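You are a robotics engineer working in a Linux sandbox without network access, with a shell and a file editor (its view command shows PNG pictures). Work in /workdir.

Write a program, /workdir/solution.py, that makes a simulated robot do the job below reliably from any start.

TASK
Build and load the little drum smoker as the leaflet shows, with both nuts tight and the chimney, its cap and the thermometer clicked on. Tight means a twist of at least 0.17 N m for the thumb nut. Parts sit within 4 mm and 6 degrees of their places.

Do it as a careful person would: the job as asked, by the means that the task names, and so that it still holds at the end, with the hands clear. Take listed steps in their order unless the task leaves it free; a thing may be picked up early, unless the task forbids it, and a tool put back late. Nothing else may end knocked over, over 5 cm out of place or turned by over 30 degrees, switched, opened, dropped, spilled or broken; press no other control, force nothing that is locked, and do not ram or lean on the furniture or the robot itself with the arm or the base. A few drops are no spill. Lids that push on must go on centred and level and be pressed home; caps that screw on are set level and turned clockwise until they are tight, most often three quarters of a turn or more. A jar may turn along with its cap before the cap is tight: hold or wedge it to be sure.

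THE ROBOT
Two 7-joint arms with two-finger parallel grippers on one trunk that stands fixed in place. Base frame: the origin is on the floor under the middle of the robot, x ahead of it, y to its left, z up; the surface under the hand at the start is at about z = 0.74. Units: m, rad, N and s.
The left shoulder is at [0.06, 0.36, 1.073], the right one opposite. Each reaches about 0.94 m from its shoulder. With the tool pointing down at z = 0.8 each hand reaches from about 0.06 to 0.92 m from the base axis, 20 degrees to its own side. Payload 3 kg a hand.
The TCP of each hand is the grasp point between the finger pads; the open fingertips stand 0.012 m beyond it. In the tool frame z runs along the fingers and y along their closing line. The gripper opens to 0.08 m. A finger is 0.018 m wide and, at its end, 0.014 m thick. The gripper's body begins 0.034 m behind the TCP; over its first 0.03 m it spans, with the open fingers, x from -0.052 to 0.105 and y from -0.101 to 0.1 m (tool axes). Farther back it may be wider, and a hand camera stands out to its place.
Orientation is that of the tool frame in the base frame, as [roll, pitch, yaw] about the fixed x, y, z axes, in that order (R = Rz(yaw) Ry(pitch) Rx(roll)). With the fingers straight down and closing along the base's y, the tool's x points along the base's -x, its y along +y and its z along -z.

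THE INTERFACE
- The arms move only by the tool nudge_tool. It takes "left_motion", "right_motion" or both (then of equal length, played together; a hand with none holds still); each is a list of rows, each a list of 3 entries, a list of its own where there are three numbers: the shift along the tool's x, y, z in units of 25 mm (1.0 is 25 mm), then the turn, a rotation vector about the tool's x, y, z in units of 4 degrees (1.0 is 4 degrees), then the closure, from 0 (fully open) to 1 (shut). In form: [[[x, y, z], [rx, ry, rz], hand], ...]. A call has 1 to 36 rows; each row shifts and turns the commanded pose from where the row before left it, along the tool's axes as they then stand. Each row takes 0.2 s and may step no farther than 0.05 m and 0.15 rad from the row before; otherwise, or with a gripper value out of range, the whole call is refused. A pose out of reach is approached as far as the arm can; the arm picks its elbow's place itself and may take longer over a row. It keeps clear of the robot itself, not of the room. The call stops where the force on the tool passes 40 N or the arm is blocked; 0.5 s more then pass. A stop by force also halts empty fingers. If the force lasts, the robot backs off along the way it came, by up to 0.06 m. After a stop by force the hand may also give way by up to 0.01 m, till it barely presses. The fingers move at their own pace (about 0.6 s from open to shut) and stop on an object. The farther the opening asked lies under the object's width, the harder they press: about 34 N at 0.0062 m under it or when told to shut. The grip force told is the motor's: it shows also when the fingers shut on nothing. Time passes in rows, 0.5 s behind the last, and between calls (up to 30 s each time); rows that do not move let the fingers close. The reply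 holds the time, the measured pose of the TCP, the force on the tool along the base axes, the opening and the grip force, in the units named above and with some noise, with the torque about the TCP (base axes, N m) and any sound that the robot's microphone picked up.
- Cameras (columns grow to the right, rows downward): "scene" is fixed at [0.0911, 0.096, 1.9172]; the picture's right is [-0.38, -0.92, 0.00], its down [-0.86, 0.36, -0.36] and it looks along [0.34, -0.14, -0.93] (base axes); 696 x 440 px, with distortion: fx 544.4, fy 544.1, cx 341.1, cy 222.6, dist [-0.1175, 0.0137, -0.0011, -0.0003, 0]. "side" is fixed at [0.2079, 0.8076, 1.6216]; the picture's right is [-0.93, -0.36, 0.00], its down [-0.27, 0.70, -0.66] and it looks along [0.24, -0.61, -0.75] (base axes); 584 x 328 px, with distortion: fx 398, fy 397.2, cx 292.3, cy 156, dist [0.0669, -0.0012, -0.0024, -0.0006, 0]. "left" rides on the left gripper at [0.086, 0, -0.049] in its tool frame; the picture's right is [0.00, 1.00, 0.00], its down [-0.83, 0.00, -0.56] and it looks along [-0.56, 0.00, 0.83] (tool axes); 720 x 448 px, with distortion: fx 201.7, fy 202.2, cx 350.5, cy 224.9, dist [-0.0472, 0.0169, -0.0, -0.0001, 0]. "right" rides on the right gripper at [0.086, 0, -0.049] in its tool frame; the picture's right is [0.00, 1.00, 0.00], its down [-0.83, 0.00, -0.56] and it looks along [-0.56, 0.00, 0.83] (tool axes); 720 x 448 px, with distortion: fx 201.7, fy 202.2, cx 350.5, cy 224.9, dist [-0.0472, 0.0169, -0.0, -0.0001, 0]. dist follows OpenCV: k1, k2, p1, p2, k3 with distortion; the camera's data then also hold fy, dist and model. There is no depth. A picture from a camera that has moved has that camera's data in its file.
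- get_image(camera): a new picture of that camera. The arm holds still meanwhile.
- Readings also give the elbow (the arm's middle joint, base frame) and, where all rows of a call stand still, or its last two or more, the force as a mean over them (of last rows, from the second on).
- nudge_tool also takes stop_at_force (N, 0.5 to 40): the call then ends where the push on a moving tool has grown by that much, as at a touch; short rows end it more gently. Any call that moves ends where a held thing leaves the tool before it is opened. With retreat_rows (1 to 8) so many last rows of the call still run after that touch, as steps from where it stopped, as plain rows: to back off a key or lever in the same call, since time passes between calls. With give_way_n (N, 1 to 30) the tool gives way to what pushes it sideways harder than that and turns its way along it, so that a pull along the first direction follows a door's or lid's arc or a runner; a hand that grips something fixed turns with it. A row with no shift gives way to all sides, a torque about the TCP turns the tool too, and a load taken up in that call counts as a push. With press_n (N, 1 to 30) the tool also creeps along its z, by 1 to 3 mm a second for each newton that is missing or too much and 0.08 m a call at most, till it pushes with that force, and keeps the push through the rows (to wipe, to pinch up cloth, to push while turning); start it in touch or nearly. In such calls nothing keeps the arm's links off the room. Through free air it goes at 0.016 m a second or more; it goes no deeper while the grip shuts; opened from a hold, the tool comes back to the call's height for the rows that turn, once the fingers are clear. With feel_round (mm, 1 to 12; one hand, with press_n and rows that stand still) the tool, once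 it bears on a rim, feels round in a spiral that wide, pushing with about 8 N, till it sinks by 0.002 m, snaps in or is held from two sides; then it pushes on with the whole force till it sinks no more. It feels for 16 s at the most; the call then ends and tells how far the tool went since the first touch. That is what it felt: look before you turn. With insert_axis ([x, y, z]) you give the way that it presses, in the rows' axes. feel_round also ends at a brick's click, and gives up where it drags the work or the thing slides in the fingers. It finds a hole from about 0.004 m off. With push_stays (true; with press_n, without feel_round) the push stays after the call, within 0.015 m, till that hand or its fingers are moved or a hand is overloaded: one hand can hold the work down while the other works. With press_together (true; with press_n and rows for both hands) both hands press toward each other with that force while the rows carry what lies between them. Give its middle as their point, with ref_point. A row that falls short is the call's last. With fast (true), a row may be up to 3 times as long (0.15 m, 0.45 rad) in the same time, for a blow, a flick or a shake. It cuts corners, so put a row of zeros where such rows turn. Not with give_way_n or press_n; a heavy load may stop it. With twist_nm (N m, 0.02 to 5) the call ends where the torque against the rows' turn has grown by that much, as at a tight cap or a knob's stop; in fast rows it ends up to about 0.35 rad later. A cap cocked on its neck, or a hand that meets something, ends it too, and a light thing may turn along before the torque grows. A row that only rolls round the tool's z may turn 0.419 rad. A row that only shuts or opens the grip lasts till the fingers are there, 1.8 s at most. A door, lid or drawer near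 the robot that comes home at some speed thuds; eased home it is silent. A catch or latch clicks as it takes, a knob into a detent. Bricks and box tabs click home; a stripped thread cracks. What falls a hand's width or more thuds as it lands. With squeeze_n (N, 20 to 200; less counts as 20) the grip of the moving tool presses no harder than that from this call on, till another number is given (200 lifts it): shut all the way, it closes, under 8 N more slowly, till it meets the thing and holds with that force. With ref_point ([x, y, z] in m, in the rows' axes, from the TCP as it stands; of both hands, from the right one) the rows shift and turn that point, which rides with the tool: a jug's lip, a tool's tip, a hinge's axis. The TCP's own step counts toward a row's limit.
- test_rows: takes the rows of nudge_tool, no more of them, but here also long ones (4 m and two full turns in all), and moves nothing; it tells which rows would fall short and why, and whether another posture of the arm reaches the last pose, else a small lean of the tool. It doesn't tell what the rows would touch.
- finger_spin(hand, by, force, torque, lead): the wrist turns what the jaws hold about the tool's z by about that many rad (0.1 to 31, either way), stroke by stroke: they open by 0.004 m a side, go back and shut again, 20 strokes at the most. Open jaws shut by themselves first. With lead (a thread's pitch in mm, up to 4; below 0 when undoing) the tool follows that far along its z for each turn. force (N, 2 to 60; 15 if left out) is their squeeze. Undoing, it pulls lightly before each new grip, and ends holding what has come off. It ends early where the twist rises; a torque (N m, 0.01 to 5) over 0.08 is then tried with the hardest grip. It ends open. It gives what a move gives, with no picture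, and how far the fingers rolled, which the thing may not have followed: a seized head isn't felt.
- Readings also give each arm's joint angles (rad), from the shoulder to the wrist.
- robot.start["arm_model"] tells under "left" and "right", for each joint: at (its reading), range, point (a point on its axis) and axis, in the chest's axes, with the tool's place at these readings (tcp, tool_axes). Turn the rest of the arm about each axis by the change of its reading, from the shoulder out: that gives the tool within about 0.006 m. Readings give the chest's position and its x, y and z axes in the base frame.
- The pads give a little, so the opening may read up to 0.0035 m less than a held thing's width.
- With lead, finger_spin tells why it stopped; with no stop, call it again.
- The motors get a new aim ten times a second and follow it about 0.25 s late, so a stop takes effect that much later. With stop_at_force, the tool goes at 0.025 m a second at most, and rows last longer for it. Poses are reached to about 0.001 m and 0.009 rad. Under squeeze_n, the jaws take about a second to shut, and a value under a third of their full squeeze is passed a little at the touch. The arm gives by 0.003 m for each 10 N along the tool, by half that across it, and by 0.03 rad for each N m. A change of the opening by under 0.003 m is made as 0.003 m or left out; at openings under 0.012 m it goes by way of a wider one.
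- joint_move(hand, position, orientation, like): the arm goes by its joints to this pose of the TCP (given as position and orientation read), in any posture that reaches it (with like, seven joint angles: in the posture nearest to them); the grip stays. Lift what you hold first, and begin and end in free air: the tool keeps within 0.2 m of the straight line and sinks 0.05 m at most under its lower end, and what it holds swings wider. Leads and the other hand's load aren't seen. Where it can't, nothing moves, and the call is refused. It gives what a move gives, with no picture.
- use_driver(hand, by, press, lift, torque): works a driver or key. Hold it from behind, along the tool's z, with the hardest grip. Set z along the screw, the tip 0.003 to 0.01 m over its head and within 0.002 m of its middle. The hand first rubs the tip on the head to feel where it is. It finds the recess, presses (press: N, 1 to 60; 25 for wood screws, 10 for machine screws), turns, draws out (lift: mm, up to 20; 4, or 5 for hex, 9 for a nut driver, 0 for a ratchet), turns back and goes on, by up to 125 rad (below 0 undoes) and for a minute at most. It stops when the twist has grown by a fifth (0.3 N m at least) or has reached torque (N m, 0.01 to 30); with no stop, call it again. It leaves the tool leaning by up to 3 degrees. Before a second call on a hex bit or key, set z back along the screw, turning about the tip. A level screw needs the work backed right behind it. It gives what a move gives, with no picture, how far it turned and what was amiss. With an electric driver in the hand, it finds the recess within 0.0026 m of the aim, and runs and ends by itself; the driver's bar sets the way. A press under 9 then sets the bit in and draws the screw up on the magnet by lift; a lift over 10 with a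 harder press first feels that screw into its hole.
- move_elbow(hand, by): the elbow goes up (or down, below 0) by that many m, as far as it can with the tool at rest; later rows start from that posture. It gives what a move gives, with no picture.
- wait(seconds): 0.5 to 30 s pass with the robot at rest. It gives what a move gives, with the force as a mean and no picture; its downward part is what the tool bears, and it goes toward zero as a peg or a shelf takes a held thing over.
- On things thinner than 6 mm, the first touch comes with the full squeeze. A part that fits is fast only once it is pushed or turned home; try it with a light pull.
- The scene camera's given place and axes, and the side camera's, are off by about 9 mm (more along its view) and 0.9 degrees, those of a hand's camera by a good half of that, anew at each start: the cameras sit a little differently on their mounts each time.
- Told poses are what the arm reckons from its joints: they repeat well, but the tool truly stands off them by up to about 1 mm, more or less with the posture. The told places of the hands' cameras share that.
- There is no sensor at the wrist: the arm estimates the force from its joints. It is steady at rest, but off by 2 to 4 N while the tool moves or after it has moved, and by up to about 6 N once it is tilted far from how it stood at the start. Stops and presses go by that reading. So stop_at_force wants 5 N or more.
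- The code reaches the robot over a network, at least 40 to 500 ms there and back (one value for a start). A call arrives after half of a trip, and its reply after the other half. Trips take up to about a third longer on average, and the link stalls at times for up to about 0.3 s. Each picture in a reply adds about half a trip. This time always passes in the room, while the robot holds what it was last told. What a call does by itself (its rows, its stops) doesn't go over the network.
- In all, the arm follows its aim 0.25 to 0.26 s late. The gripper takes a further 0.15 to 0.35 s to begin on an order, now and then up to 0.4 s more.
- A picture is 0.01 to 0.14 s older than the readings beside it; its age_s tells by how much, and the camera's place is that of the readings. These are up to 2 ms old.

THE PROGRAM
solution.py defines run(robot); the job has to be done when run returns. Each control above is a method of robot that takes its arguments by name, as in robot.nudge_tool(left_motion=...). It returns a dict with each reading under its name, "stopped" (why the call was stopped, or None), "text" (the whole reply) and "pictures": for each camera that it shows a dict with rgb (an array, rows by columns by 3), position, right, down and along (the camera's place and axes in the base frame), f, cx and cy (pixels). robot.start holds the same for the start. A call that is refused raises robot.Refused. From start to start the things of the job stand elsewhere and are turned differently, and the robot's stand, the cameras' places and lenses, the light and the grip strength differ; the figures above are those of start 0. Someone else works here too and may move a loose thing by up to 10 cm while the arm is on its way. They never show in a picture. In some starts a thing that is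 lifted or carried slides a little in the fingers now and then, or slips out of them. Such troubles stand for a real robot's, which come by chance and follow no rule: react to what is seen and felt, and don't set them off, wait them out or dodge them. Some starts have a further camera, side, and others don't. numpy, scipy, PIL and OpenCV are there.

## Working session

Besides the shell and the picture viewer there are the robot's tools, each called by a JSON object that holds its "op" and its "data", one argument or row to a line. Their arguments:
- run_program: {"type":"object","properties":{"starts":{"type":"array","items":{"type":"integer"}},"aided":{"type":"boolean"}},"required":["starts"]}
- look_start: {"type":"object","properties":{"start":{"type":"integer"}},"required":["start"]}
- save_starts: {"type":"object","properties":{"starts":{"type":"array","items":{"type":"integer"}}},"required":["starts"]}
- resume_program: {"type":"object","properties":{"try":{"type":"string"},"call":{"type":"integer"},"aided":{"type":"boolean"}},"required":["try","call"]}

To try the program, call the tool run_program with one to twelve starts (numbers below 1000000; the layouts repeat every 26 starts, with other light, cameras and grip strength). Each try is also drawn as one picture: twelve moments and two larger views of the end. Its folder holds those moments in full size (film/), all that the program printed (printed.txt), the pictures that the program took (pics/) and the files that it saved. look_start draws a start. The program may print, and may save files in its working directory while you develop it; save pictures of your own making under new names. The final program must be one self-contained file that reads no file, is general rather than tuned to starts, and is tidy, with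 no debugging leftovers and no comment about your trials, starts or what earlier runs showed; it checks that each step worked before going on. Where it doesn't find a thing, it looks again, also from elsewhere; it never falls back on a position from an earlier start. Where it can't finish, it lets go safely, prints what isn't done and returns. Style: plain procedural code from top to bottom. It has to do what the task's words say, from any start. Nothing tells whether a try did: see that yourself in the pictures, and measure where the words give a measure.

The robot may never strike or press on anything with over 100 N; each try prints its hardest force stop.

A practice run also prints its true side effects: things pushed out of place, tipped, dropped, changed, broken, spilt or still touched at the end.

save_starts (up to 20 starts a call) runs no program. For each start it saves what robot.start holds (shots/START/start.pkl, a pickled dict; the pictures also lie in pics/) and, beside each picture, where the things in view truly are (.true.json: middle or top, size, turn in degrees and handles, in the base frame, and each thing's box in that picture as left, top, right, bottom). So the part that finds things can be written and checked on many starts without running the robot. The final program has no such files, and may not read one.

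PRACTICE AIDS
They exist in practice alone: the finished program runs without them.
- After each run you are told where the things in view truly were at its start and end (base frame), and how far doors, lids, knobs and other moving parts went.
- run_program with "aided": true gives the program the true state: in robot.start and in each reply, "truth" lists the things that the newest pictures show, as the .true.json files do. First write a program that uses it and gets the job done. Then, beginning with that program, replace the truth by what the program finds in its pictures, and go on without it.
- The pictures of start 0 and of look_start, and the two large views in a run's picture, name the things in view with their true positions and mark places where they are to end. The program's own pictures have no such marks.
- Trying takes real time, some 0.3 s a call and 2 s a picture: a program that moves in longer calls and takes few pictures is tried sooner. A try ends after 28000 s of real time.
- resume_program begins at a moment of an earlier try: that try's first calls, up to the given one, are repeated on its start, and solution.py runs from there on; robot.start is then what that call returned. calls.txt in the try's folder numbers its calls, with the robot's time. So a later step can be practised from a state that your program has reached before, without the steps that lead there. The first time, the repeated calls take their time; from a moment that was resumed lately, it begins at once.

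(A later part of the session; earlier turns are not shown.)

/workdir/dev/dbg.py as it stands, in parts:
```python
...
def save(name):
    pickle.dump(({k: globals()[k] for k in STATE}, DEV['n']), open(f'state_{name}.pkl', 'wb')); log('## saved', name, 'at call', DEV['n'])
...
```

```bash
cd /workdir && cat src/g_plan.py src/h_handle.py src/i_survey.py dev/dbg.py dev/build.sh dev/lg.sh dev/common.py dev/mont.py
```

```text
# ---------------------------------------------------------------- planning grips and ways

def round_grips(height, pitches=(0, 12, -12)):
    return [pointing((0, 0, height + abs(pitch) / 8), 0, pitch) for pitch in pitches]


def slanted_grips(height):
    """Grips that can take a lying cylinder and set it upright."""
    return [pointing((-4.5, 0, height), 0, pitch) for pitch in (40, 45)]


def turns(period):
    return [spin(yaw) for yaw in range(0, 360, period)]


def either_end(length):
    return turns(15) + [shift(z=length) @ spin(180, X) @ turn for turn in turns(15)]


LYING = spin(90, Y)
# Per kind: the width between the jaws, the tool's poses on the part, and the turns that leave the part alike.
GRIPS = dict(
    basket=(36, [spin(45) @ grip for grip in round_grips(17, (0, 8, -8))], turns(90)),
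    briquette=(32, round_grips(27) + slanted_grips(30), either_end(34)),
    chunk=(28, round_grips(29) + slanted_grips(32), either_end(38)),
    drum=(2.5, [spin(at) @ pointing((0, 73.75, 106), yaw) for at in (0, -25, 25) for yaw in (0, 180)], turns(180)),
    nut=(24.8, [pointing((-4, 0, 24), 0, 16)], turns(15)),
    rod=(10, [shift(z=along) @ inv(LYING) @ grip for along in (0, -20, 20, -30, 30) for grip in round_grips(5)],
         [flip @ spin(roll) for flip in (np.eye(4), spin(180, X)) for roll in (0, -8, 8, -15, 15)]),
    hanger=(14, round_grips(15), turns(180)),
    lid=(26, [turn @ grip for turn in turns(30) for grip in round_grips(57)], turns(360)),
    thermometer=(35, round_grips(34, (0, 12, -12, 25, 35)), turns(15)),
    chimney=(29, round_grips(37) + slanted_grips(36), either_end(48)),
    cap=(36.4, round_grips(14), turns(15)))
MARGIN = 6
PARK = {hand: pointing((400, 1.25 * SHOULDER[hand][1], 1100)) for hand in HANDS}
loads = {}


def outline_box(kind):
    cloud = MODELS[kind]['cloud']
    return model([box(*zip(cloud.min(0), cloud.max(0)))], 30)


def clearance(T, width, others, load=None):
    """How near the hand at T, with its load, comes to the ground and to the others; 25 stands for far."""
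    least = 25
    bodies = [(jaws(round(width)), T), (WRIST, T)] + ([(outline_box(load['kind']), T @ load['pose'])] if load else [])
    for body, at in bodies:
        points = apply(at, body['cloud'])
        least = min(least, (points[:, 2] - ground(points, 8)).min())
        low, high, back = body['cloud'].min(0) - 25, body['cloud'].max(0) + 25, inv(at)
        for other in others:
            if np.linalg.norm(apply(back, centre(other)) - body['middle']) < other['radius'] + body['radius'] + 25:
                points = apply(back @ other['pose'], other['cloud'])
                least = min(least, distance(body['solids'], points[((points > low) & (points < high)).all(1)]))
    return least


def strain(hand, T):
    """How awkward a pose is for the arm: stretched, twisted or slanted."""
    flange = T[:3, 3] - 207 * T[:3, 2] - SHOULDER[hand]
    along = flange @ T[:3, 2]
    stretch = np.hypot(along, np.sqrt(flange @ flange - along ** 2) - 88)
    twist = abs(wrist_yaw(hand, T) - heading(T[:3, 3] - SHOULDER[hand]) - MID_YAW[hand])
    slant = 180 - lean(T)
    if stretch > 706 or twist > 140 or slant > 56:
        return np.inf
    return (max(stretch - 620, 300 - stretch, 0) / 50) ** 2 + (twist / 110) ** 2 + slant / 12


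def ranked(poses, width, others):
    """For each hand the three best of these tool poses, with their costs."""
    costs = {hand: [] for hand in HANDS}
    for T in poses:
        strains = {hand: max(strain(hand, T), strain(hand, raised(T, 60))) for hand in HANDS}
        if min(strains.values()) < np.inf:
            room = min(clearance(raised(T, height), width, others) for height in (0, 25))
            for hand in HANDS:
                if room > 0.5 and strains[hand] < np.inf:
                    costs[hand].append((strains[hand] + 12 / room, T))
    return {hand: sorted(costs[hand], key=lambda item: item[0])[:3] for hand in HANDS}


def plans(part, goal, others):
    """Ways to carry the part to the goal in one grip, the best first: hand, grip, tool poses to take and leave it."""
    width, grips, alike = GRIPS[part['kind']]
    found = []
    for grip in grips:
        takes = ranked([part['pose'] @ turn @ grip for turn in alike], width + 2 * MARGIN, others)
        lever = np.linalg.norm(grip[:3, 3] - part['middle']) / 20
        if any(takes.values()):
            leaves = ranked([goal @ turn @ grip for turn in alike], width + MARGIN, others)
            found += [(a + b + lever + abs(wrist_yaw(hand, take) - wrist_yaw(hand, leave)) / 200, hand, grip, take, leave)
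                      for hand in HANDS for a, take in takes[hand] for b, leave in leaves[hand]]
    return [plan[1:] for plan in sorted(found, key=lambda plan: plan[0])]


def workable(candidates):
    """The first plan that the arm can follow."""
    for hand, grip, take, leave in candidates[:15]:
        park(other_hand(hand))
        if reaches(hand, raised(take, 60), take, raised(take, 60), raised(leave, 60), leave):
            return hand, grip, take, leave
    return None


def free_spots(part, others):
    """Upright poses on the mat with room around them, those in easy reach of both hands first."""
    places = apply(fixed['mat']['pose'], grid(1, 0.125) * (400, 150, 0))
    taken = KDTree(np.vstack([apply(other['pose'], other['cloud'])[:, :2] for other in others]))
    size = np.linalg.norm(part['cloud'][:, :2], axis=1).max()
    room = np.minimum(taken.query(places[:, :2])[0] - size, 70)
    far = np.max([np.linalg.norm(places - SHOULDER[hand], axis=1) for hand in HANDS], 0)
    usable = (room > 15) & (ground(places, -size - 5) == mat_level())
    order = np.argsort(np.maximum(far, 720) - 3 * room)
    return [shift(*places[k]) @ spin(heading(part['pose'][:3, 0])) for k in order if usable[k]]


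def travel(hand, goal):
    """Goes up, across at the least height that clears everything, and down to the goal."""
    start, load = tool(hand), loads.get(hand)
    for height in max(start[2, 3], goal[2, 3]) + np.arange(0, 300, 15):
        ends = [raised(T, height - T[2, 3]) for T in (start, goal)]
        path = way(hand, ends[0], ends[1:], 25, 10)
        if all(clearance(T, max(opening[hand], gap(hand)), world, load) > 18 for T in path):
            return move(hand, *ends, goal)
    raise Trouble('no clear way')


def park(hand):
    """Takes the hand out of the other's way."""
    if miss(hand, PARK[hand]) > 20:
        travel(hand, PARK[hand])


def other_hand(hand):
    return HANDS[hand == 'left']


def views_of(place, height=130, yaws=(-60, 0, 60)):
    """Pictures of a place from several sides, taken by the nearer hand."""
    hand = min(HANDS, key=lambda hand: np.linalg.norm(place - SHOULDER[hand]))
    park(other_hand(hand))
    opening[hand] = 80
    away, views = (place - SHOULDER[hand]) * (1, 1, 0), []
    over = place + height * Z + unit(away) * (np.clip(np.linalg.norm(away), 330, 720) - np.linalg.norm(away))
    for yaw in yaws:
        T = pointing(over, heading(away) + yaw + MID_YAW[hand] / 2, -12)
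        while clearance(T, 80, world) < 20:
            T = raised(T, 15)
        travel(hand, T)
        views.append(look(hand))
    return views


# ---------------------------------------------------------------- taking and setting down

def forget(part):
    world[:] = obstacles(part)


def carried(hand):
    return dict(loads[hand], pose=tool(hand) @ loads[hand]['pose'])


def take(hand, part, grip, T):
    """Grips the part with the tool at about T and lifts it."""
    kind, others = part['kind'], obstacles(part)
    width = GRIPS[kind][0]
    opening[hand] = width + 2 * MARGIN
    travel(hand, raised(T, 60))
    views = [look(hand)]
    seen = settle(slide(thing(kind, T @ inv(grip)), views, others, grid(6, 1.5)), views, others)
    log('above', show(seen), apart(T @ inv(grip), seen['pose']))
    if seen['support'] < 0.35:
        raise Trouble(f'the {kind} is not where it was')
    if feel(hand, seen['pose'] @ grip, 8):
        raise Trouble(f'the fingers met something beside the {kind}')
    views.append(look(hand))
    before = seen['pose']
    seen = settle(seen, views, others)
    log('at', show(seen), apart(before, seen['pose']))
    set_opening(hand, 0)
    if not -4.5 < gap(hand) - width < 3:
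        raise Trouble(f'the jaws missed the {kind}')
    held = inv(tool(hand)) @ seen['pose']
    loads[hand] = thing(kind, shift(y=-(held @ grip)[1, 3]) @ held)
    forget(part)
    move(hand, raised(tool(hand), 60), step=15)


def check_load(hand, view):
    """Measures how the load sits in the fingers."""
    load, local = loads[hand], [dict(view, tool=np.eye(4))]
    shifts = np.array([(x, 0, z) for x in np.arange(-6, 6.1, 1) for z in np.arange(-4, 14, 1)])
    found = fit(slide(load, local, [], shifts), local, [], (2, 0.5, 2, 2, 5, 2), (3, 2, 2, 1.5))
    log('load', apart(load['pose'], found['pose']), '%.2f' % found['support'], 'in hand', found['pose'][:3, 3], 'was', show(carried(hand)))
    loads[hand] = found
    log('   now', show(carried(hand)))


def release(hand):
    part = carried(hand)
    set_opening(hand, GRIPS[part['kind']][0] + MARGIN + 2)
    del loads[hand]
    world.append(part)
    move(hand, raised(tool(hand), 25), step=8)
    move(hand, raised(tool(hand), 40))
    return part


# ---------------------------------------------------------------- the survey

LOOSE = dict(drum=1, lid=1, basket=1, rod=2, briquette=4, nut=2, cap=1, chunk=1, chimney=1, thermometer=1)
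# Tool poses from the base: ahead, outward, up, yaw toward the outside, pitch.
TOUR = [(-70, 0, 190, 0, 0), (-50, 0, 210, 60, 0), (0, 80, 190, -80, 0), (20, 110, 230, 0, -20), (20, 270, 230, 0, -20),
        (0, 420, 230, -30, -20), (-190, 420, 230, 0, -20), (-190, 260, 230, 0, -20), (-190, 100, 230, 0, -20)]
smoker = {}


def survey():
    """Looks over the bench with both hand cameras and fills the world with what stands there."""
    views = [make_view(hand, now['reading']['pictures'][hand]) for hand in HANDS]
    base = best([slide(thing('base', pose(at, -90 * Z)), [view], [], grid(50, 4))
                 for view in views for at in grid(200, 100) + (600, 50, 740 + MAT_THICKNESS)])
    views = {}
    move('left', PARK['left'])
    for hand, side in ('right', -1), ('left', 1):
        views[hand] = []
        for ahead, out, up, yaw, pitch in TOUR:
            goal = pointing(base['pose'][:3, 3] + (ahead, side * out, up), side * yaw, pitch)
            play(hand, way(hand, tool(hand), [goal], 35, 7))
            views[hand].append(look(hand))
        move(hand, PARK[hand])
        smoker[hand] = calibrate(hand, views[hand], [base])[0]['pose']
    everything = views['left'] + views['right']
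    fixed['base'] = base = thing('base', nudged(smoker['left'], apart(smoker['left'], smoker['right']) / 2))
    world.append(base)
    fixed['mat'] = hunt('mat', base['pose'] @ shift(0, -73), everything, 40)
    fixed['mat tint'] = np.median(tints(everything, apply(fixed['mat']['pose'], grid(1, 0.1) * (350, 150, 0))), 0)
    for kind, guess, half, yaws in (('rack', shift(-205, -20), 40, [0]), ('block', shift(-205, -190), 6, [0]),
                                    ('leaflet', shift(30, 155, -7) @ spin(-30, X), 80, range(-18, 19, 3))):
        fixed[kind] = hunt(kind, base['pose'] @ guess, everything, half, yaws)
        world.append(fixed[kind])
    for along in -60, -20, 20, 60:
        world.append(hunt('hanger', fixed['rack']['pose'] @ shift(0, along, 98) @ spin(90), everything, 6))
    for kind, count in LOOSE.items():
        world.extend(part for part in find(kind, everything, world, count)[:count] if part['support'] > 0.4)
    return views


# ---------------------------------------------------------------- dev
import pickle, time, os, sys, traceback
np.set_printoptions(precision=1, suppress=True, linewidth=200)
DEV = dict(n=0, log=None)
def log(*a):
    if DEV['log'] is None: DEV['log'] = open('log.txt', 'w')
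    print(*a, file=DEV['log'], flush=True)
class Spy:
    def __init__(s, r): s.r = r; s.start = r.start; s.Refused = r.Refused
    def __getattr__(s, name):
        def f(**k):
            out = getattr(s.r, name)(**k); DEV['n'] += 1
            if 'truth' in out: DEV['truth'] = out['truth']
            if name == 'test_rows':
                if any('fall short' in x for x in out): log(DEV['n'], 'test', out['text'][:170])
                return out
            if name == 'get_image': log(DEV['n'], 'pic', k['camera']); return out
            h = k.get('hand') or ('left' if 'left_motion' in k else 'right')
            now['reading'] = out; T = tool(h)
            known = ('clock', 'chest', 'left_', 'right_', 'pictures', 'text', 'stopped', 'truth', 'left joints allow', 'right joints allow')
            extra = {a: b for a, b in out.items() if not a.startswith(known)}
            opts = {a: b for a, b in k.items() if 'motion' not in a}
            rel = apply(inv(smoker[h]), T[:3, 3]) if h in smoker else T[:3, 3]
            log(DEV['n'], 't%.0f' % out['clock'], h[0], name[:5], len(k.get(h + '_motion', [])), opts or '', rel, 'y%.0f l%.1f' % (wrist_yaw(h, T), 180 - lean(T)),
                'F', np.array(out[h + '_wrist_force']), 'Mz%.2f' % out[h + '_torque'][2], 'gap %.1f/%.0f' % (gap(h), out[h + '_finger_force']), out['stopped'] or '', extra or '')
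            return out
        return f
STATE = 'bias opening mount fixed world smoker loads'.split()
def save(name):
    pickle.dump(({k: globals()[k] for k in STATE}, DEV['n']), open(f'state_{name}.pkl', 'wb')); log('## saved', name, 'at call', DEV['n'])
def restore(path):
    st, DEV['n'] = pickle.load(open(path, 'rb'))
    for k, v in st.items():
        globals()[k].clear(); (globals()[k].extend if isinstance(v, list) else globals()[k].update)(v)
def true_near(part):
    c = centre(part); ts = [t for t in DEV.get('truth', []) if part['kind'] in t['name'].split()]
    if not ts: return ''
    t = min(ts, key=lambda t: np.linalg.norm(np.array(t['centre']) * 1000 - c))
    return 'truth-est %s tilt %s yaw %s' % (np.array(t['centre']) * 1000 - c, t['tilt'], t['yaw'])
def show(part): return '%s %s l%.1f y%.1f s%.2f %s' % (part['kind'], apply(inv(fixed['base']['pose']), part['pose'][:3, 3]), lean(part['pose']), heading(part['pose'][:3, 0]), part.get('support', 0), true_near(part))
def begin(robot, path=None):
    now['robot'] = Spy(robot); now['reading'] = robot.start; DEV['truth'] = robot.start.get('truth', [])
    if path: restore(path)
#!/bin/bash
# build.sh [extra files...]: src/*.py + extras -> solution.py
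cd /workdir; cat src/*.py "$@" > solution.py; python -m py_compile solution.py && wc -l solution.py
#!/bin/bash
# lg.sh [run]: compact log of the last (or given) run
d=${1:-$(ls -d /workdir/runs/*/ | tail -1)}; [ -d "$d" ] || d=$(ls -d /workdir/runs/$1*/ | tail -1)
sed -E 's/stopped in row ([0-9]+) \((left|right) hand\): the force on the tool changed.*got/TOUCH\1/; s/ +/ /g; s/\[ /[/g; s/ \]/]/g; s/.insert_axis.: \[[^]]*\]//; s/truth-est/T/; s/stop_at_force/saf/' $d/log.txt
import sys,glob,pickle,json,time,os
for f in sorted(glob.glob('/workdir/src/*.py')): exec(compile('\n'*0+open(f).read(),f,'exec'))
from PIL import Image, ImageDraw
np.set_printoptions(precision=2,suppress=True,linewidth=170)
def start_views(s):
    st=pickle.load(open(f'/workdir/shots/{s}/start.pkl','rb')); now['reading']=st
    return [make_view(h,st['pictures'][h]) for h in HANDS]
def truth(s):
    out={}
    for f in glob.glob(f'/workdir/shots/{s%26}/pics/*.true.json'):
        for t in json.load(open(f))['things']: out[t['name'],tuple(t['centre'])]=t
    return list(out.values())
def true_base(s):
    h=[t['centre'] for t in truth(s) if 'hanger' in t['name']]; return np.mean(h,0)[:2]*1000+[20,-205] if len(h)==4 else np.full(2,np.nan)
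def overlay(items,out,size=380,cols=4,full=False):
    tiles=[]
    for v,parts,*label in items:
        U=[]; mount[v['hand']]=v.get('mount',mount[v['hand']])
        for p in parts:
            P,_,O=seen_edges(p,v,[q for q in parts if q is not p]); U.append(project(v,apply(p['pose'],P)))
        u=np.vstack(U)
        if len(u)<3 and not full: continue
        if full: c=np.array([360,224]); k=size/720; wh=(size,int(448*k)); r=np.array([360,224])
        else: c=(u.min(0)+u.max(0))/2; r=max((u.max(0)-u.min(0)).max()/2+8,20); k=size/(2*r); wh=(size,size); r=np.array([r,r])
        im=cv2.warpAffine(np.uint8(v['image']),np.array([[-k,0,k*(c[0]+r[0])],[0,-k,k*(c[1]+r[1])]]),wh,flags=cv2.INTER_CUBIC)
        im=(255*(im/255.)**0.75).astype(np.uint8)
        for i,uu in enumerate(U):
            for p in uu: cv2.circle(im,tuple(np.round(k*(c+r-p)*8).astype(int).tolist()),7,[(0,255,255),(255,0,255),(60,120,255)][i%3],-1,cv2.LINE_AA,3)
        if label: cv2.putText(im,str(label[0]),(3,14),0,0.45,(255,255,0),1,cv2.LINE_AA)
        tiles.append(im)
    while len(tiles)%cols: tiles.append(np.zeros_like(tiles[0]))
    Image.fromarray(np.vstack([np.hstack(tiles[i:i+cols]) for i in range(0,len(tiles),cols)])).save(out)
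def load_view(f,g=80.):
    c=json.load(open(f[:-4]+'.json')); c['rgb']=np.array(Image.open(f).convert('RGB')); h='left' if 'left' in os.path.basename(f) else 'right'
    now['reading']={h+'_finger_gap':g/1000,h+'_position':[0,0,0],h+'_orientation':[0,0,0]}; v=make_view(h,c); v['file']=f; return v
def run_views(run):
    return [load_view(f) for f in sorted(glob.glob(f'/workdir/runs/{run}/pics/*.png')) if not os.path.basename(f).startswith('000') and ('left' in f or 'right' in f)]
SURV=[0,2,3,5,7,9,11,12,13,17,21,24]
def log(*a): print(*a)
def restore(path):
    st, n = pickle.load(open(path, 'rb'))
    for k, v in st.items():
        globals()[k].clear(); (globals()[k].extend if isinstance(v, list) else globals()[k].update)(v)
import sys
from PIL import Image, ImageDraw
# usage: mont.py out cols scale crop(l,t,r,b|-) rot files...
out,cols,sc,crop,rot=sys.argv[1],int(sys.argv[2]),float(sys.argv[3]),sys.argv[4],int(sys.argv[5])
ims=[]
for f in sys.argv[6:]:
    im=Image.open(f).convert('RGB')
    if crop!='-': im=im.crop(tuple(map(int,crop.split(','))))
    if rot: im=im.rotate(rot,expand=True)
    im=im.resize((int(im.width*sc),int(im.height*sc)),Image.LANCZOS)
    ImageDraw.Draw(im).text((3,3),f.split('/')[-1],fill=(255,255,0)); ims.append(im)
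w=max(i.width for i in ims);h=max(i.height for i in ims)
W=Image.new('RGB',(w*cols,h*((len(ims)+cols-1)//cols)))
for i,im in enumerate(ims): W.paste(im,((i%cols)*w,(i//cols)*h))
W.save(out)
```

```bash
cd /workdir && for f in 3 4 5 6; do echo "--- x$f"; cat dev/x$f.py; done; ls runs; ls runs/024_start0 runs/025* 2>/dev/null | head -50
```

```text
--- x3

def part_of(kind, k=0): return [p for p in world if p['kind'] == kind and not p.get('home')][k]
def put(part, host, offset, depth):
    goal = host['pose'] @ offset
    t = time.time(); cands = plans(part, goal, obstacles(part)); log('plans', len(cands), time.time() - t)
    hand, grip, T, leave = workable(cands)
    try:
        take(hand, part, grip, T)
    except Trouble as e:
        log('trouble', e); forget(part)
        part = find(part['kind'], views_of(centre(part)), world, 1, centre(part), 130)[0]; world.append(part); log('refound', show(part))
        return put(part, host, offset, depth)
    offset = inv(host['pose']) @ leave @ inv(grip)
    travel(hand, raised(leave, depth + 12))
    view = look(hand)
    check_load(hand, view)
    h2 = fit(host, [view], obstacles(host) + [carried(hand)], (1, 1, 1, 0.1, 0.1, 0.3), (3, 2, 1.5))
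    log('host', apart(host['pose'], h2['pose']), h2['support'])
    T = h2['pose'] @ offset @ inv(loads[hand]['pose'])
    move(hand, raised(T, depth + 3), step=5, within=0.8)
    touched = feel(hand, raised(T, -3))
    log('down', touched, apart(T, tool(hand)))
    if tool(hand)[2, 3] - T[2, 3] > 1.5:
        play(hand, [tool(hand)] * 2, press_n=8, feel_round=5, insert_axis=(-tool(hand)[2, :3]).tolist())
        log('round', apart(T, tool(hand)))
    part = release(hand)
    views = [look(hand)]
    p2 = fit(part, views, obstacles(part), (2, 2, 1, 2, 2, 2), (3, 2, 1.5))
    log('set', show(p2), apart(h2['pose'] @ offset, p2['pose']))
    part.update(p2, home=True)
    return part

def run(robot):
    begin(robot, '/workdir/runs/012_start0/state_survey.pkl')
    base = world[0]
    basket = put(part_of('basket'), base, shift(z=28), 46); save('basket')
    put(part_of('chunk'), basket, shift(z=3), 10); save('chunk')
    for x, y in PEGS:
        put(part_of('briquette'), basket, shift(x, y, 3), 20)
    save('briquettes')
    drum = put(part_of('drum'), base, shift(z=70), 19); save('drum')
--- x4

def tr(n): return [t['yaw'] for t in DEV['truth'] if n in t['name'] and t['centre'][2] > 0.8]
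def run(robot):
    begin(robot, '/workdir/runs/017_start0/state_stopped.pkl')
    base = world[0]; S = base['pose']; hand = 'left'
    A = S @ shift(-118.5, 0.5, 73)
    for name, G, width, sw, count in (('run', (-6, 26.5, 14.5), 0, 30, 4), ('weak', (-6, 22, 12.5), 22.3, 10, 16), ('weak2', (-6, 22, 12.5), 21, 10, 6), ('full', (-6, 22, 12.5), 0, 10, 10), ('undo', (-6, 22, 12.5), 0, -10, 8)):
        G = pointing((G[0], 0, G[1]), 0, G[2]); ms = []
        for k in range(count):
            motion, last = [], tool(hand)
            for w, yaws in (32, [-sw]), (32, np.linspace(-sw, sw, 9)[1:]), (width, [sw]), (width, np.linspace(sw, -sw, 9)[1:]):
                opening[hand] = w; poses = [A @ spin(yaw) @ G for yaw in yaws]
                if k == 0 and not motion: set_opening(hand, 32); move(hand, poses[0], step=3); last = tool(hand)
                motion += rows(hand, poses, last); last = poses[-1]
            r = call('nudge_tool', left_motion=motion)
            M = np.array(r['left_torque']) + np.cross(tool(hand)[:3, 3] - A[:3, 3], r['left_wrist_force']) / 1000
            look(hand); ms.append('%d:%.2f' % (tr('nut')[0] - tr('drum')[0], M[2]))
        log('>>', name, r['left_finger_force'], *ms)
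--- x5

def part_of(kind, k=0): return [p for p in world if p['kind'] == kind and not p.get('home')][k]
def follow(host, views, leeway, extra=[]):
    h2 = fit(host, views, obstacles(host) + extra, leeway, (4, 3, 2, 1.5))
    log('host', apart(host['pose'], h2['pose']), h2['support'])
    D = h2['pose'] @ inv(host['pose'])
    for p in world:
        if p.get('home'): p['pose'] = D @ p['pose']
def put(part, host, offset, via):
    goal = host['pose'] @ offset
    cands = plans(part, goal, obstacles(part)); log('plans', part['kind'], len(cands))
    hand, grip, T, leave = workable(cands)
    take(hand, part, grip, T)
    offset = inv(host['pose']) @ leave @ inv(grip)
    at = lambda v: host['pose'] @ shift(*v) @ offset @ inv(loads[hand]['pose'])
    travel(hand, raised(at(via[0]), 9))
    view = look(hand); keep = loads[hand]
    check_load(hand, view); loads[hand] = keep
    follow(host, [view], (1, 1, 1, 0.1, 0.1, 0.3), [carried(hand)])
    move(hand, at(via[0]), step=5, within=1)
    for v in via[1:] + [(0, 0, -4)]:
        touched = feel(hand, at(v))
        log('down', touched, apart(at((0, 0, 0)), tool(hand)))
    part = release(hand)
    views = [look(hand)]
    p2 = fit(part, views, obstacles(part), (2, 2, 1, 2, 2, 2), (3, 2, 1.5))
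    log('set', show(p2), apart(host['pose'] @ offset, p2['pose']))
    part.update(p2, home=True)
    return part

def run(robot):
    t0 = time.time()
    begin(robot, '/workdir/runs/014_start0/state_drum.pkl')
    base = world[0]; base['home'] = True; drum = [p for p in world if p['kind'] == 'drum'][0]
    move('left', raised(tool('left'), 30))
    follow(drum, views_of(centre(drum), 120), (2, 2, 1, 0.2, 0.2, 2))
    for y in 24, -24:
        put(part_of('rod'), drum, shift(0, y, 102) @ LYING, [(0, -y * 0.4, 27), (0, -y * 0.4, 11), (0, 0, 11)])
    save('rods')
    for x in 42, 14, -14, -42:
        put(part_of('hanger'), drum, shift(x, 0, 107), [(0, 0, 92)])
    save('hangers')
    lid = put(part_of('lid'), drum, shift(0, 0, 108), [(0, 0, 18)]); save('lid')
    log('real', time.time() - t0)
--- x6

def part_of(kind, k=0): return [p for p in world if p['kind'] == kind and not p.get('home')][k]
def follow(host, views, leeway, extra=[]):
    h2 = fit(host, views, obstacles(host) + extra, leeway, (4, 3, 2, 1.5))
    log('host', apart(host['pose'], h2['pose']), h2['support'])
    D = h2['pose'] @ inv(host['pose'])
    for p in world:
        if p.get('home'): p['pose'] = D @ p['pose']

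def put(part, host, offset, depth, click=False):
    goal = host['pose'] @ offset
    cands = plans(part, goal, obstacles(part)); log('plans', part['kind'], len(cands))
    hand, grip, T, leave = workable(cands)
    take(hand, part, grip, T)
    offset = inv(host['pose']) @ leave @ inv(grip)
    at = lambda z: host['pose'] @ shift(z=z) @ offset @ inv(loads[hand]['pose'])
    travel(hand, raised(at(depth), 9))
    view = look(hand); keep = loads[hand]
    check_load(hand, view); loads[hand] = keep
    if click: follow(host, [view], (1, 1, 1, 0.1, 0.1, 0.3), [carried(hand)])
    move(hand, at(depth), step=5, within=1)
    touched = feel(hand, at(-4))
    log('down', touched, apart(at(0), tool(hand)))
    if click:
        look(hand); axis = (-tool(hand)[2, :3]).tolist()
        if apart(at(0), tool(hand))[2] > depth - 8:
            play(hand, [tool(hand)] * 2, press_n=8, feel_round=4, insert_axis=axis); log('round', apart(at(0), tool(hand)), sounds)
        for f in 8, 12, 16, 22, 30:
            play(hand, [tool(hand)] * 6, press_n=f, insert_axis=axis); log('press', apart(at(0), tool(hand)), sounds)
            if sounds: break
        log(now['reading']['text'][:100], now['reading']['text'][-400:]); sounds.clear()
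        look(hand)
    part = release(hand)
    views = [look(hand)]
    p2 = fit(part, views, obstacles(part), (2, 2, 1, 2, 2, 2), (3, 2, 1.5))
    log('set', show(p2), apart(host['pose'] @ offset, p2['pose']))
    part.update(p2, home=click)
    return part

def run(robot):
    t0 = time.time()
    begin(robot, '/workdir/runs/023_start0/state_lid.pkl')
    lid = [p for p in world if p['kind'] == 'lid'][0]
    put(part_of('thermometer'), lid, shift(-46, 0, 40), 22, True); save('thermo')
    ch = part_of('chimney'); spots = free_spots(ch, obstacles(ch)); log('spot', spots[0][:3, 3])
    ch = put(ch, dict(pose=spots[0]), np.eye(4), 5); save('stood')
    if lean(ch['pose']) > 90: ch['pose'] = ch['pose'] @ shift(z=48) @ spin(180, X)
    ch = put(ch, lid, shift(45, 0, 38), 14, True); save('chimney')
    if lean(ch['pose']) > 90: ch['pose'] = ch['pose'] @ shift(z=48) @ spin(180, X)
    put(part_of('cap'), ch, shift(0, 0, 38), 14, True); save('cap')
    views_of(centre(ch), 40, (-100, -30, 40, 110))
    log('real', time.time() - t0)
003_start1
004_start0
005_start0
006_start0
006_start13
006_start4
007_start0
008_start0
009_start0
010_start0
011_start0
011_start11
011_start12
011_start13
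011_start17
011_start2
011_start21
011_start24
011_start3
011_start5
011_start7
011_start9
012_start0
013_start0
014_start0
015_start0
016_start0
017_start0
018_start0
019_start0
020_start0
021_start0
022_start0
023_start0
024_start0
runs/024_start0:
calls.txt
film
film.png
log.txt
pics
printed.txt
solution.py
state_thermo.pkl
```

View /workdir/start0/pics/000_scene.png

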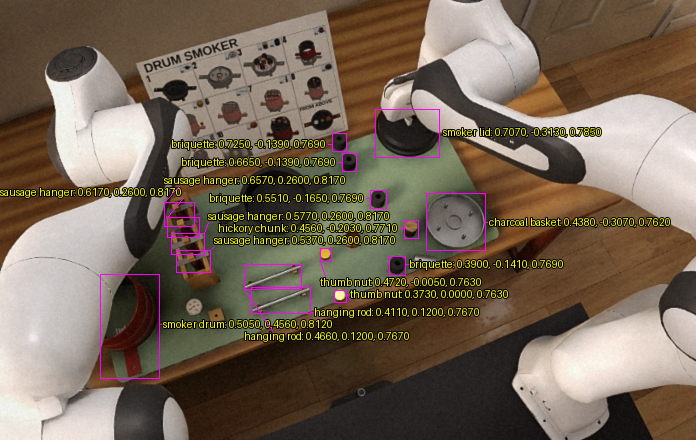

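```bash
cd /workdir && dev/lg.sh 024 | cut -c1-330; cat runs/024_start0/printed.txt | tail -20; ls runs/005_start0/pics | head -100 | tr '\n' ' '; ls v | head -80 | tr '\n' ' '
```

```text
plans thermometer 63
305 t666 r nudge 19 [504.9 -215.2 347.7] y0 l0.1 F [-1.4 1.1 -0.3] Mz0.00 gap 33.8/0 
307 t672 l nudge 21 [-242.5 -157.2 97.9] y-75 l25.1 F [1.3 2.1 1.1] Mz-0.02 gap 46.6/0 
308 pic left
above thermometer [-241.3 -158. 1.] l0.0 y-74.9 s0.64 [-0.2 -0.7 0.5 -0. 0. 0.]
309 t679 l nudge 24 {'saf': 8} [-241.4 -157.8 39.9] y-75 l24.9 F [-0.1 1.7 2.1] Mz0.08 gap 46.6/0 
310 pic left
at thermometer [-242. -158. 0.7] l0.1 y-74.9 s0.54 [0.1 0.7 -0.3 -0. -0.1 -0.]
311 t681 l nudge 1 [-241.9 -157.8 40.5] y-75 l25.0 F [-0.1 1.8 2.2] Mz0.09 gap 34.7/34 
312 t683 l nudge 5 [-242. -157.7 100.1] y-75 l25.0 F [0.6 2.1 -0.7] Mz-0.08 gap 34.7/34 
313 t687 l nudge 15 [-46. 0.6 292.6] y-75 l25.0 F [0.7 1.4 0.5] Mz0.10 gap 34.7/34 
314 pic left
load [0.7 -0.3 -1.8 0.8 0.1 -0.4] 0.53 in hand [17.8 -0.3 33.7] was thermometer [-47.3 0.4 253.6] l0.1 y-75.0 s0.00 
 now thermometer [-48.6 -0.3 255.] l0.9 y-75.0 s0.53 
host [-0.2 -1.3 0.6 -0. 0. -0.] 0.6908485179074435
315 t689 l nudge 2 [-44.8 -0.4 284.3] y-75 l24.6 F [1.5 2.1 1.4] Mz0.03 gap 34.7/34 
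316 t691 l nudge 1 [-44. -0.5 284.] y-75 l25.0 F [1.4 1.5 0.3] Mz0.05 gap 34.7/34 
317 t693 l nudge 11 {'saf': 6} [-44.7 0.3 272.4] y-75 l24.7 F [0.6 1.9 -0.7] Mz0.10 gap 34.7/34 TOUCH7 
down True [0.5 0.2 10.5 -0.1 0.5 -0.2]
318 pic left
319 t696 l nudge 6 {'press_n': 8, } [-44.1 0.2 267.3] y-75 l24.8 F [0.2 1.3 7.2] Mz0.13 gap 34.7/34 
press [0.3 -0.4 5.4 -0.1 0.3 0.1] []
320 t698 l nudge 6 {'press_n': 12, } [-44.3 0.2 265.5] y-75 l24.9 F [-1.1 2.1 11.2] Mz0.12 gap 34.7/34 
press [0.3 -0.2 3.6 -0.2 0.2 0.1] []
321 t700 l nudge 6 {'press_n': 16, } [-44.4 -0.1 261.2] y-75 l25.0 F [-2.6 2.3 15.2] Mz0.09 gap 34.7/34 {'heard': 'snap'}
press [0. -0.2 -0.7 -0.2 0.1 0.] []
322 t702 l nudge 6 {'press_n': 22, } [-44.5 -0.1 261.1] y-75 l25.2 F [-4.4 2.4 22.4] Mz0.07 gap 34.7/34 
press [0. -0.1 -0.8 -0.4 -0.1 -0.] []
323 t704 l nudge 6 {'press_n': 30, } [-44.3 -0.1 259.8] y-75 l25.1 F [-5.8 2.6 29.3] Mz0.06 gap 34.7/34 
press [0. -0.3 -2.1 -0.2 -0.3 0.] []
clock: 704.2
left_position: [0.6167, 0.0996, 1.0114]
left_orientation: [3.138, 0.438, 1.833]
left_wr [-0.67, 0.45, -1.0]
right_torque: [0.09, -0.13, 0.09]
right_finger_gap: 0.0338
right_finger_force: 0.1
right_joint angles: [-0.539, -0.656, 0.246, 2.594, 0.162, 1.192, -0.408]
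right_elbow: [-0.041, -0.2759, 1.3721]
left joints allow a turn about the tool's z of: [2.269, -3.491]
chest position: [-0.0008, -0.0001, 1.0728]
chest axes: [[1.0, 0.0, 0.0008], [0.0, 1.0, 0.0001], [-0.0008, -0.0001, 1.0]]
324 pic left
325 t707 l nudge 1 [-44.8 1. 259.3] y-75 l25.1 F [0.7 1.3 1.1] Mz0.00 gap 42.8/0 
326 t708 l nudge 4 [-44. 0.6 270.1] y-75 l24.9 F [0.2 1.7 1.] Mz0.00 gap 42.8/0 
327 t710 l nudge 2 [-44.6 0.8 284.9] y-75 l25.1 F [-0.2 1.7 0.3] Mz0.03 gap 42.8/0 
328 t711 l nudge 2 [-44.3 0.5 324.7] y-75 l25.1 F [0. 0.4 -0.4] Mz0.09 gap 42.8/0 
329 pic left
set thermometer [-45.3 0.8 220.9] l1.1 y-75.0 s0.75 [1. -1.4 -1.3 -1.2 -0.4 -0.1]
## saved thermo at call 329
spot [430.5 104.3 751.5]
plans chimney 18
331 t716 l nudge 22 [196.7 -192.8 322.6] y-106 l34.9 F [0.5 1.9 0.3] Mz0.06 gap 42.8/0 {'left hand out of reach, approached as far as the arm can': 'row 12 (row 12: the arm would meet the other arm; short by 0.029 m and 0.105 rad)'}
Traceback (most recent call last):
  File "solution.py", line 1125, in run
    ch = put(ch, dict(pose=spots[0]), np.eye(4), 5); save('stood')
  File "solution.py", line 1093, in put
    take(hand, part, grip, T)
    ~~~~^^^^^^^^^^^^^^^^^^^^^
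  File "solution.py", line 956, in take
    travel(hand, raised(T, 60))
    ~~~~~~^^^^^^^^^^^^^^^^^^^^^
  File "solution.py", line 911, in travel
    return move(hand, *ends, goal)
  File "solution.py", line 369, in move
    raise Trouble(f'the {hand} hand fell short')
<run_path>.Trouble: the left hand fell short
000_left.json 000_left.png 000_right.json 000_right.png 000_scene.json 000_scene.png 000_side.json 000_side.png 004_right.json 004_right.png 006_right.json 006_right.png 008_right.json 008_right.png 011_right.json 011_right.png 013_right.json 013_right.png 016_right.json 016_right.png 018_right.json 018_right.png 021_right.json 021_right.png 023_right.json 023_right.png 026_right.json 026_right.png 028_right.json 028_right.png 031_right.json 031_right.png 033_right.json 033_right.png 035_right.json 035_right.png 038_right.json 038_right.png 040_right.json 040_right.png 042_right.json 042_right.png 045_right.json 045_right.png 047_right.json 047_right.png 050_right.json 050_right.png 053_right.json 053_right.png 055_right.json 055_right.png 057_right.json 057_right.png 060_right.json 060_right.png 064_left.json 064_left.png 066_left.json 066_left.png 069_left.json 069_left.png 071_left.json 071_left.png 074_left.json 074_left.png 076_left.json 076_left.png 080_left.json 080_left.png 082_left.json 082_left.png 085_left.json 085_left.png 088_left.json 088_left.png 091_left.json 091_left.png 093_left.json 093_left.png 097_left.json 097_left.png a.png b.png c.png d.png e.png f.png scenes0.png scenes12.png scenes18.png scenes24.png scenes6.png 
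```

```bash
cd /workdir && python dev/mont.py v/a.png 5 0.42 - 180 runs/005_start0/pics/0{04,06,08,11,13,16,18,21,23,26,28,31,33,35,38,40,42,45,47,50,53,55,57,60}_right.png runs/005_start0/pics/0{64,66,69,71,74,76,80,82,85,88,91}_left.png; ls runs/024_start0/film; nproc; free -g
```

```text
00_380s.png
01_402s.png
02_425s.png
03_448s.png
04_477s.png
05_504s.png
06_560s.png
07_590s.png
08_622s.png
09_654s.png
10_689s.png
11_716s.png
2
               total        used        free      shared  buff/cache   available
Mem:               3           0           3           0           0           3
Swap:              0           0           0
```

View /workdir/v/a.png

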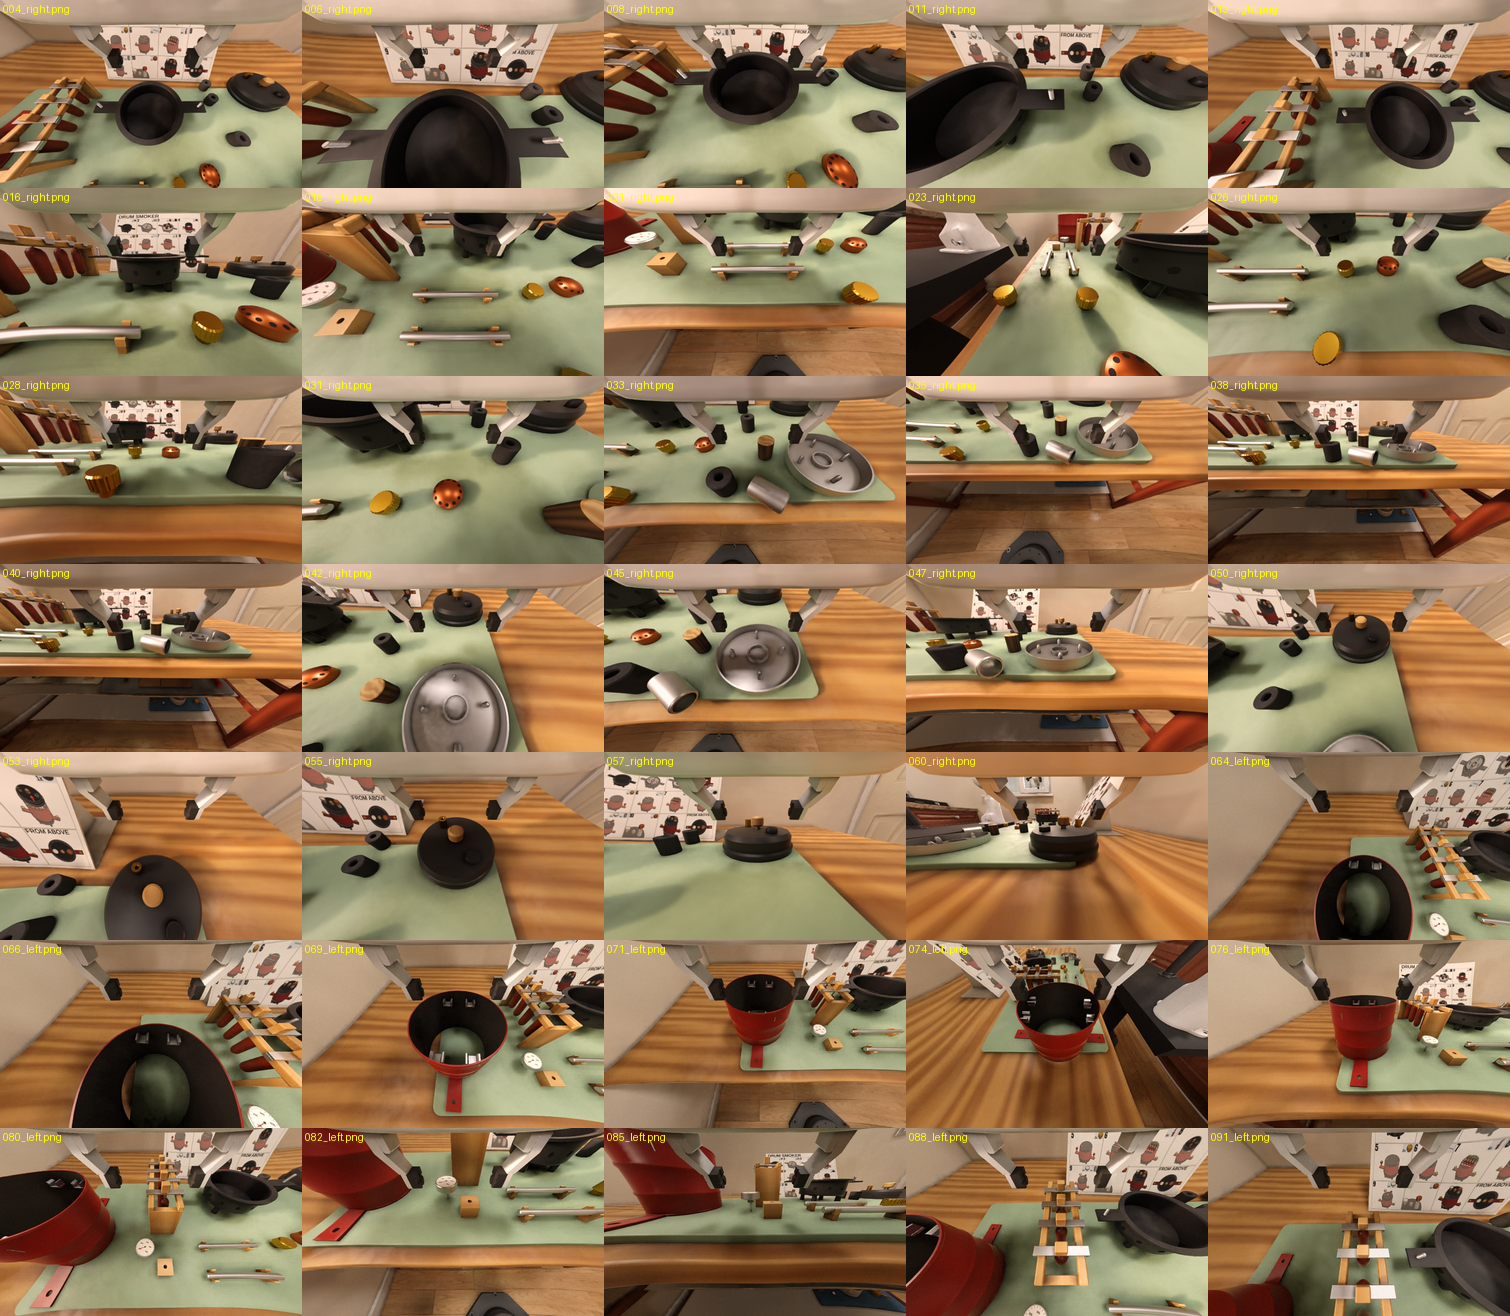

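```bash
cd /workdir && ls runs/004_start0/pics runs/003_start1/pics | grep png | tr '\n' ' '; python - <<'E'
from PIL import Image
def c(f,box,s):
    im=Image.open(f).convert('RGB').rotate(180).crop(box); return im.resize((im.width*s,im.height*s),Image.LANCZOS)
P='runs/005_start0/pics/'
ims=[c(P+'033_right.png',(320,230,470,350),3),c(P+'035_right.png',(310,130,460,250),3),c(P+'038_right.png',(300,110,450,230),3),c(P+'045_right.png',(90,240,240,360),3),c(P+'047_right.png',(110,160,260,280),3),c(P+'040_right.png',(300,130,450,250),3),c(P+'055_right.png',(300,150,480,300),3),c(P+'057_right.png',(280,130,460,280),3),c(P+'031_right.png',(280,220,430,340),3)]
W=Image.new('RGB',(1620,1200))
for i,im in enumerate(ims): W.paste(im,((i%3)*540,(i//3)*380))
W.save('v/a.png')
E
```

```text
000_left.png 000_right.png 000_scene.png 000_side.png 000_left.png 000_right.png 000_scene.png 000_side.png 002_left.png 006_left.png 008_left.png 010_left.png 013_left.png 015_left.png 017_left.png 020_left.png 022_left.png 025_left.png 027_left.png 029_left.png 032_left.png 036_scene.png 
```

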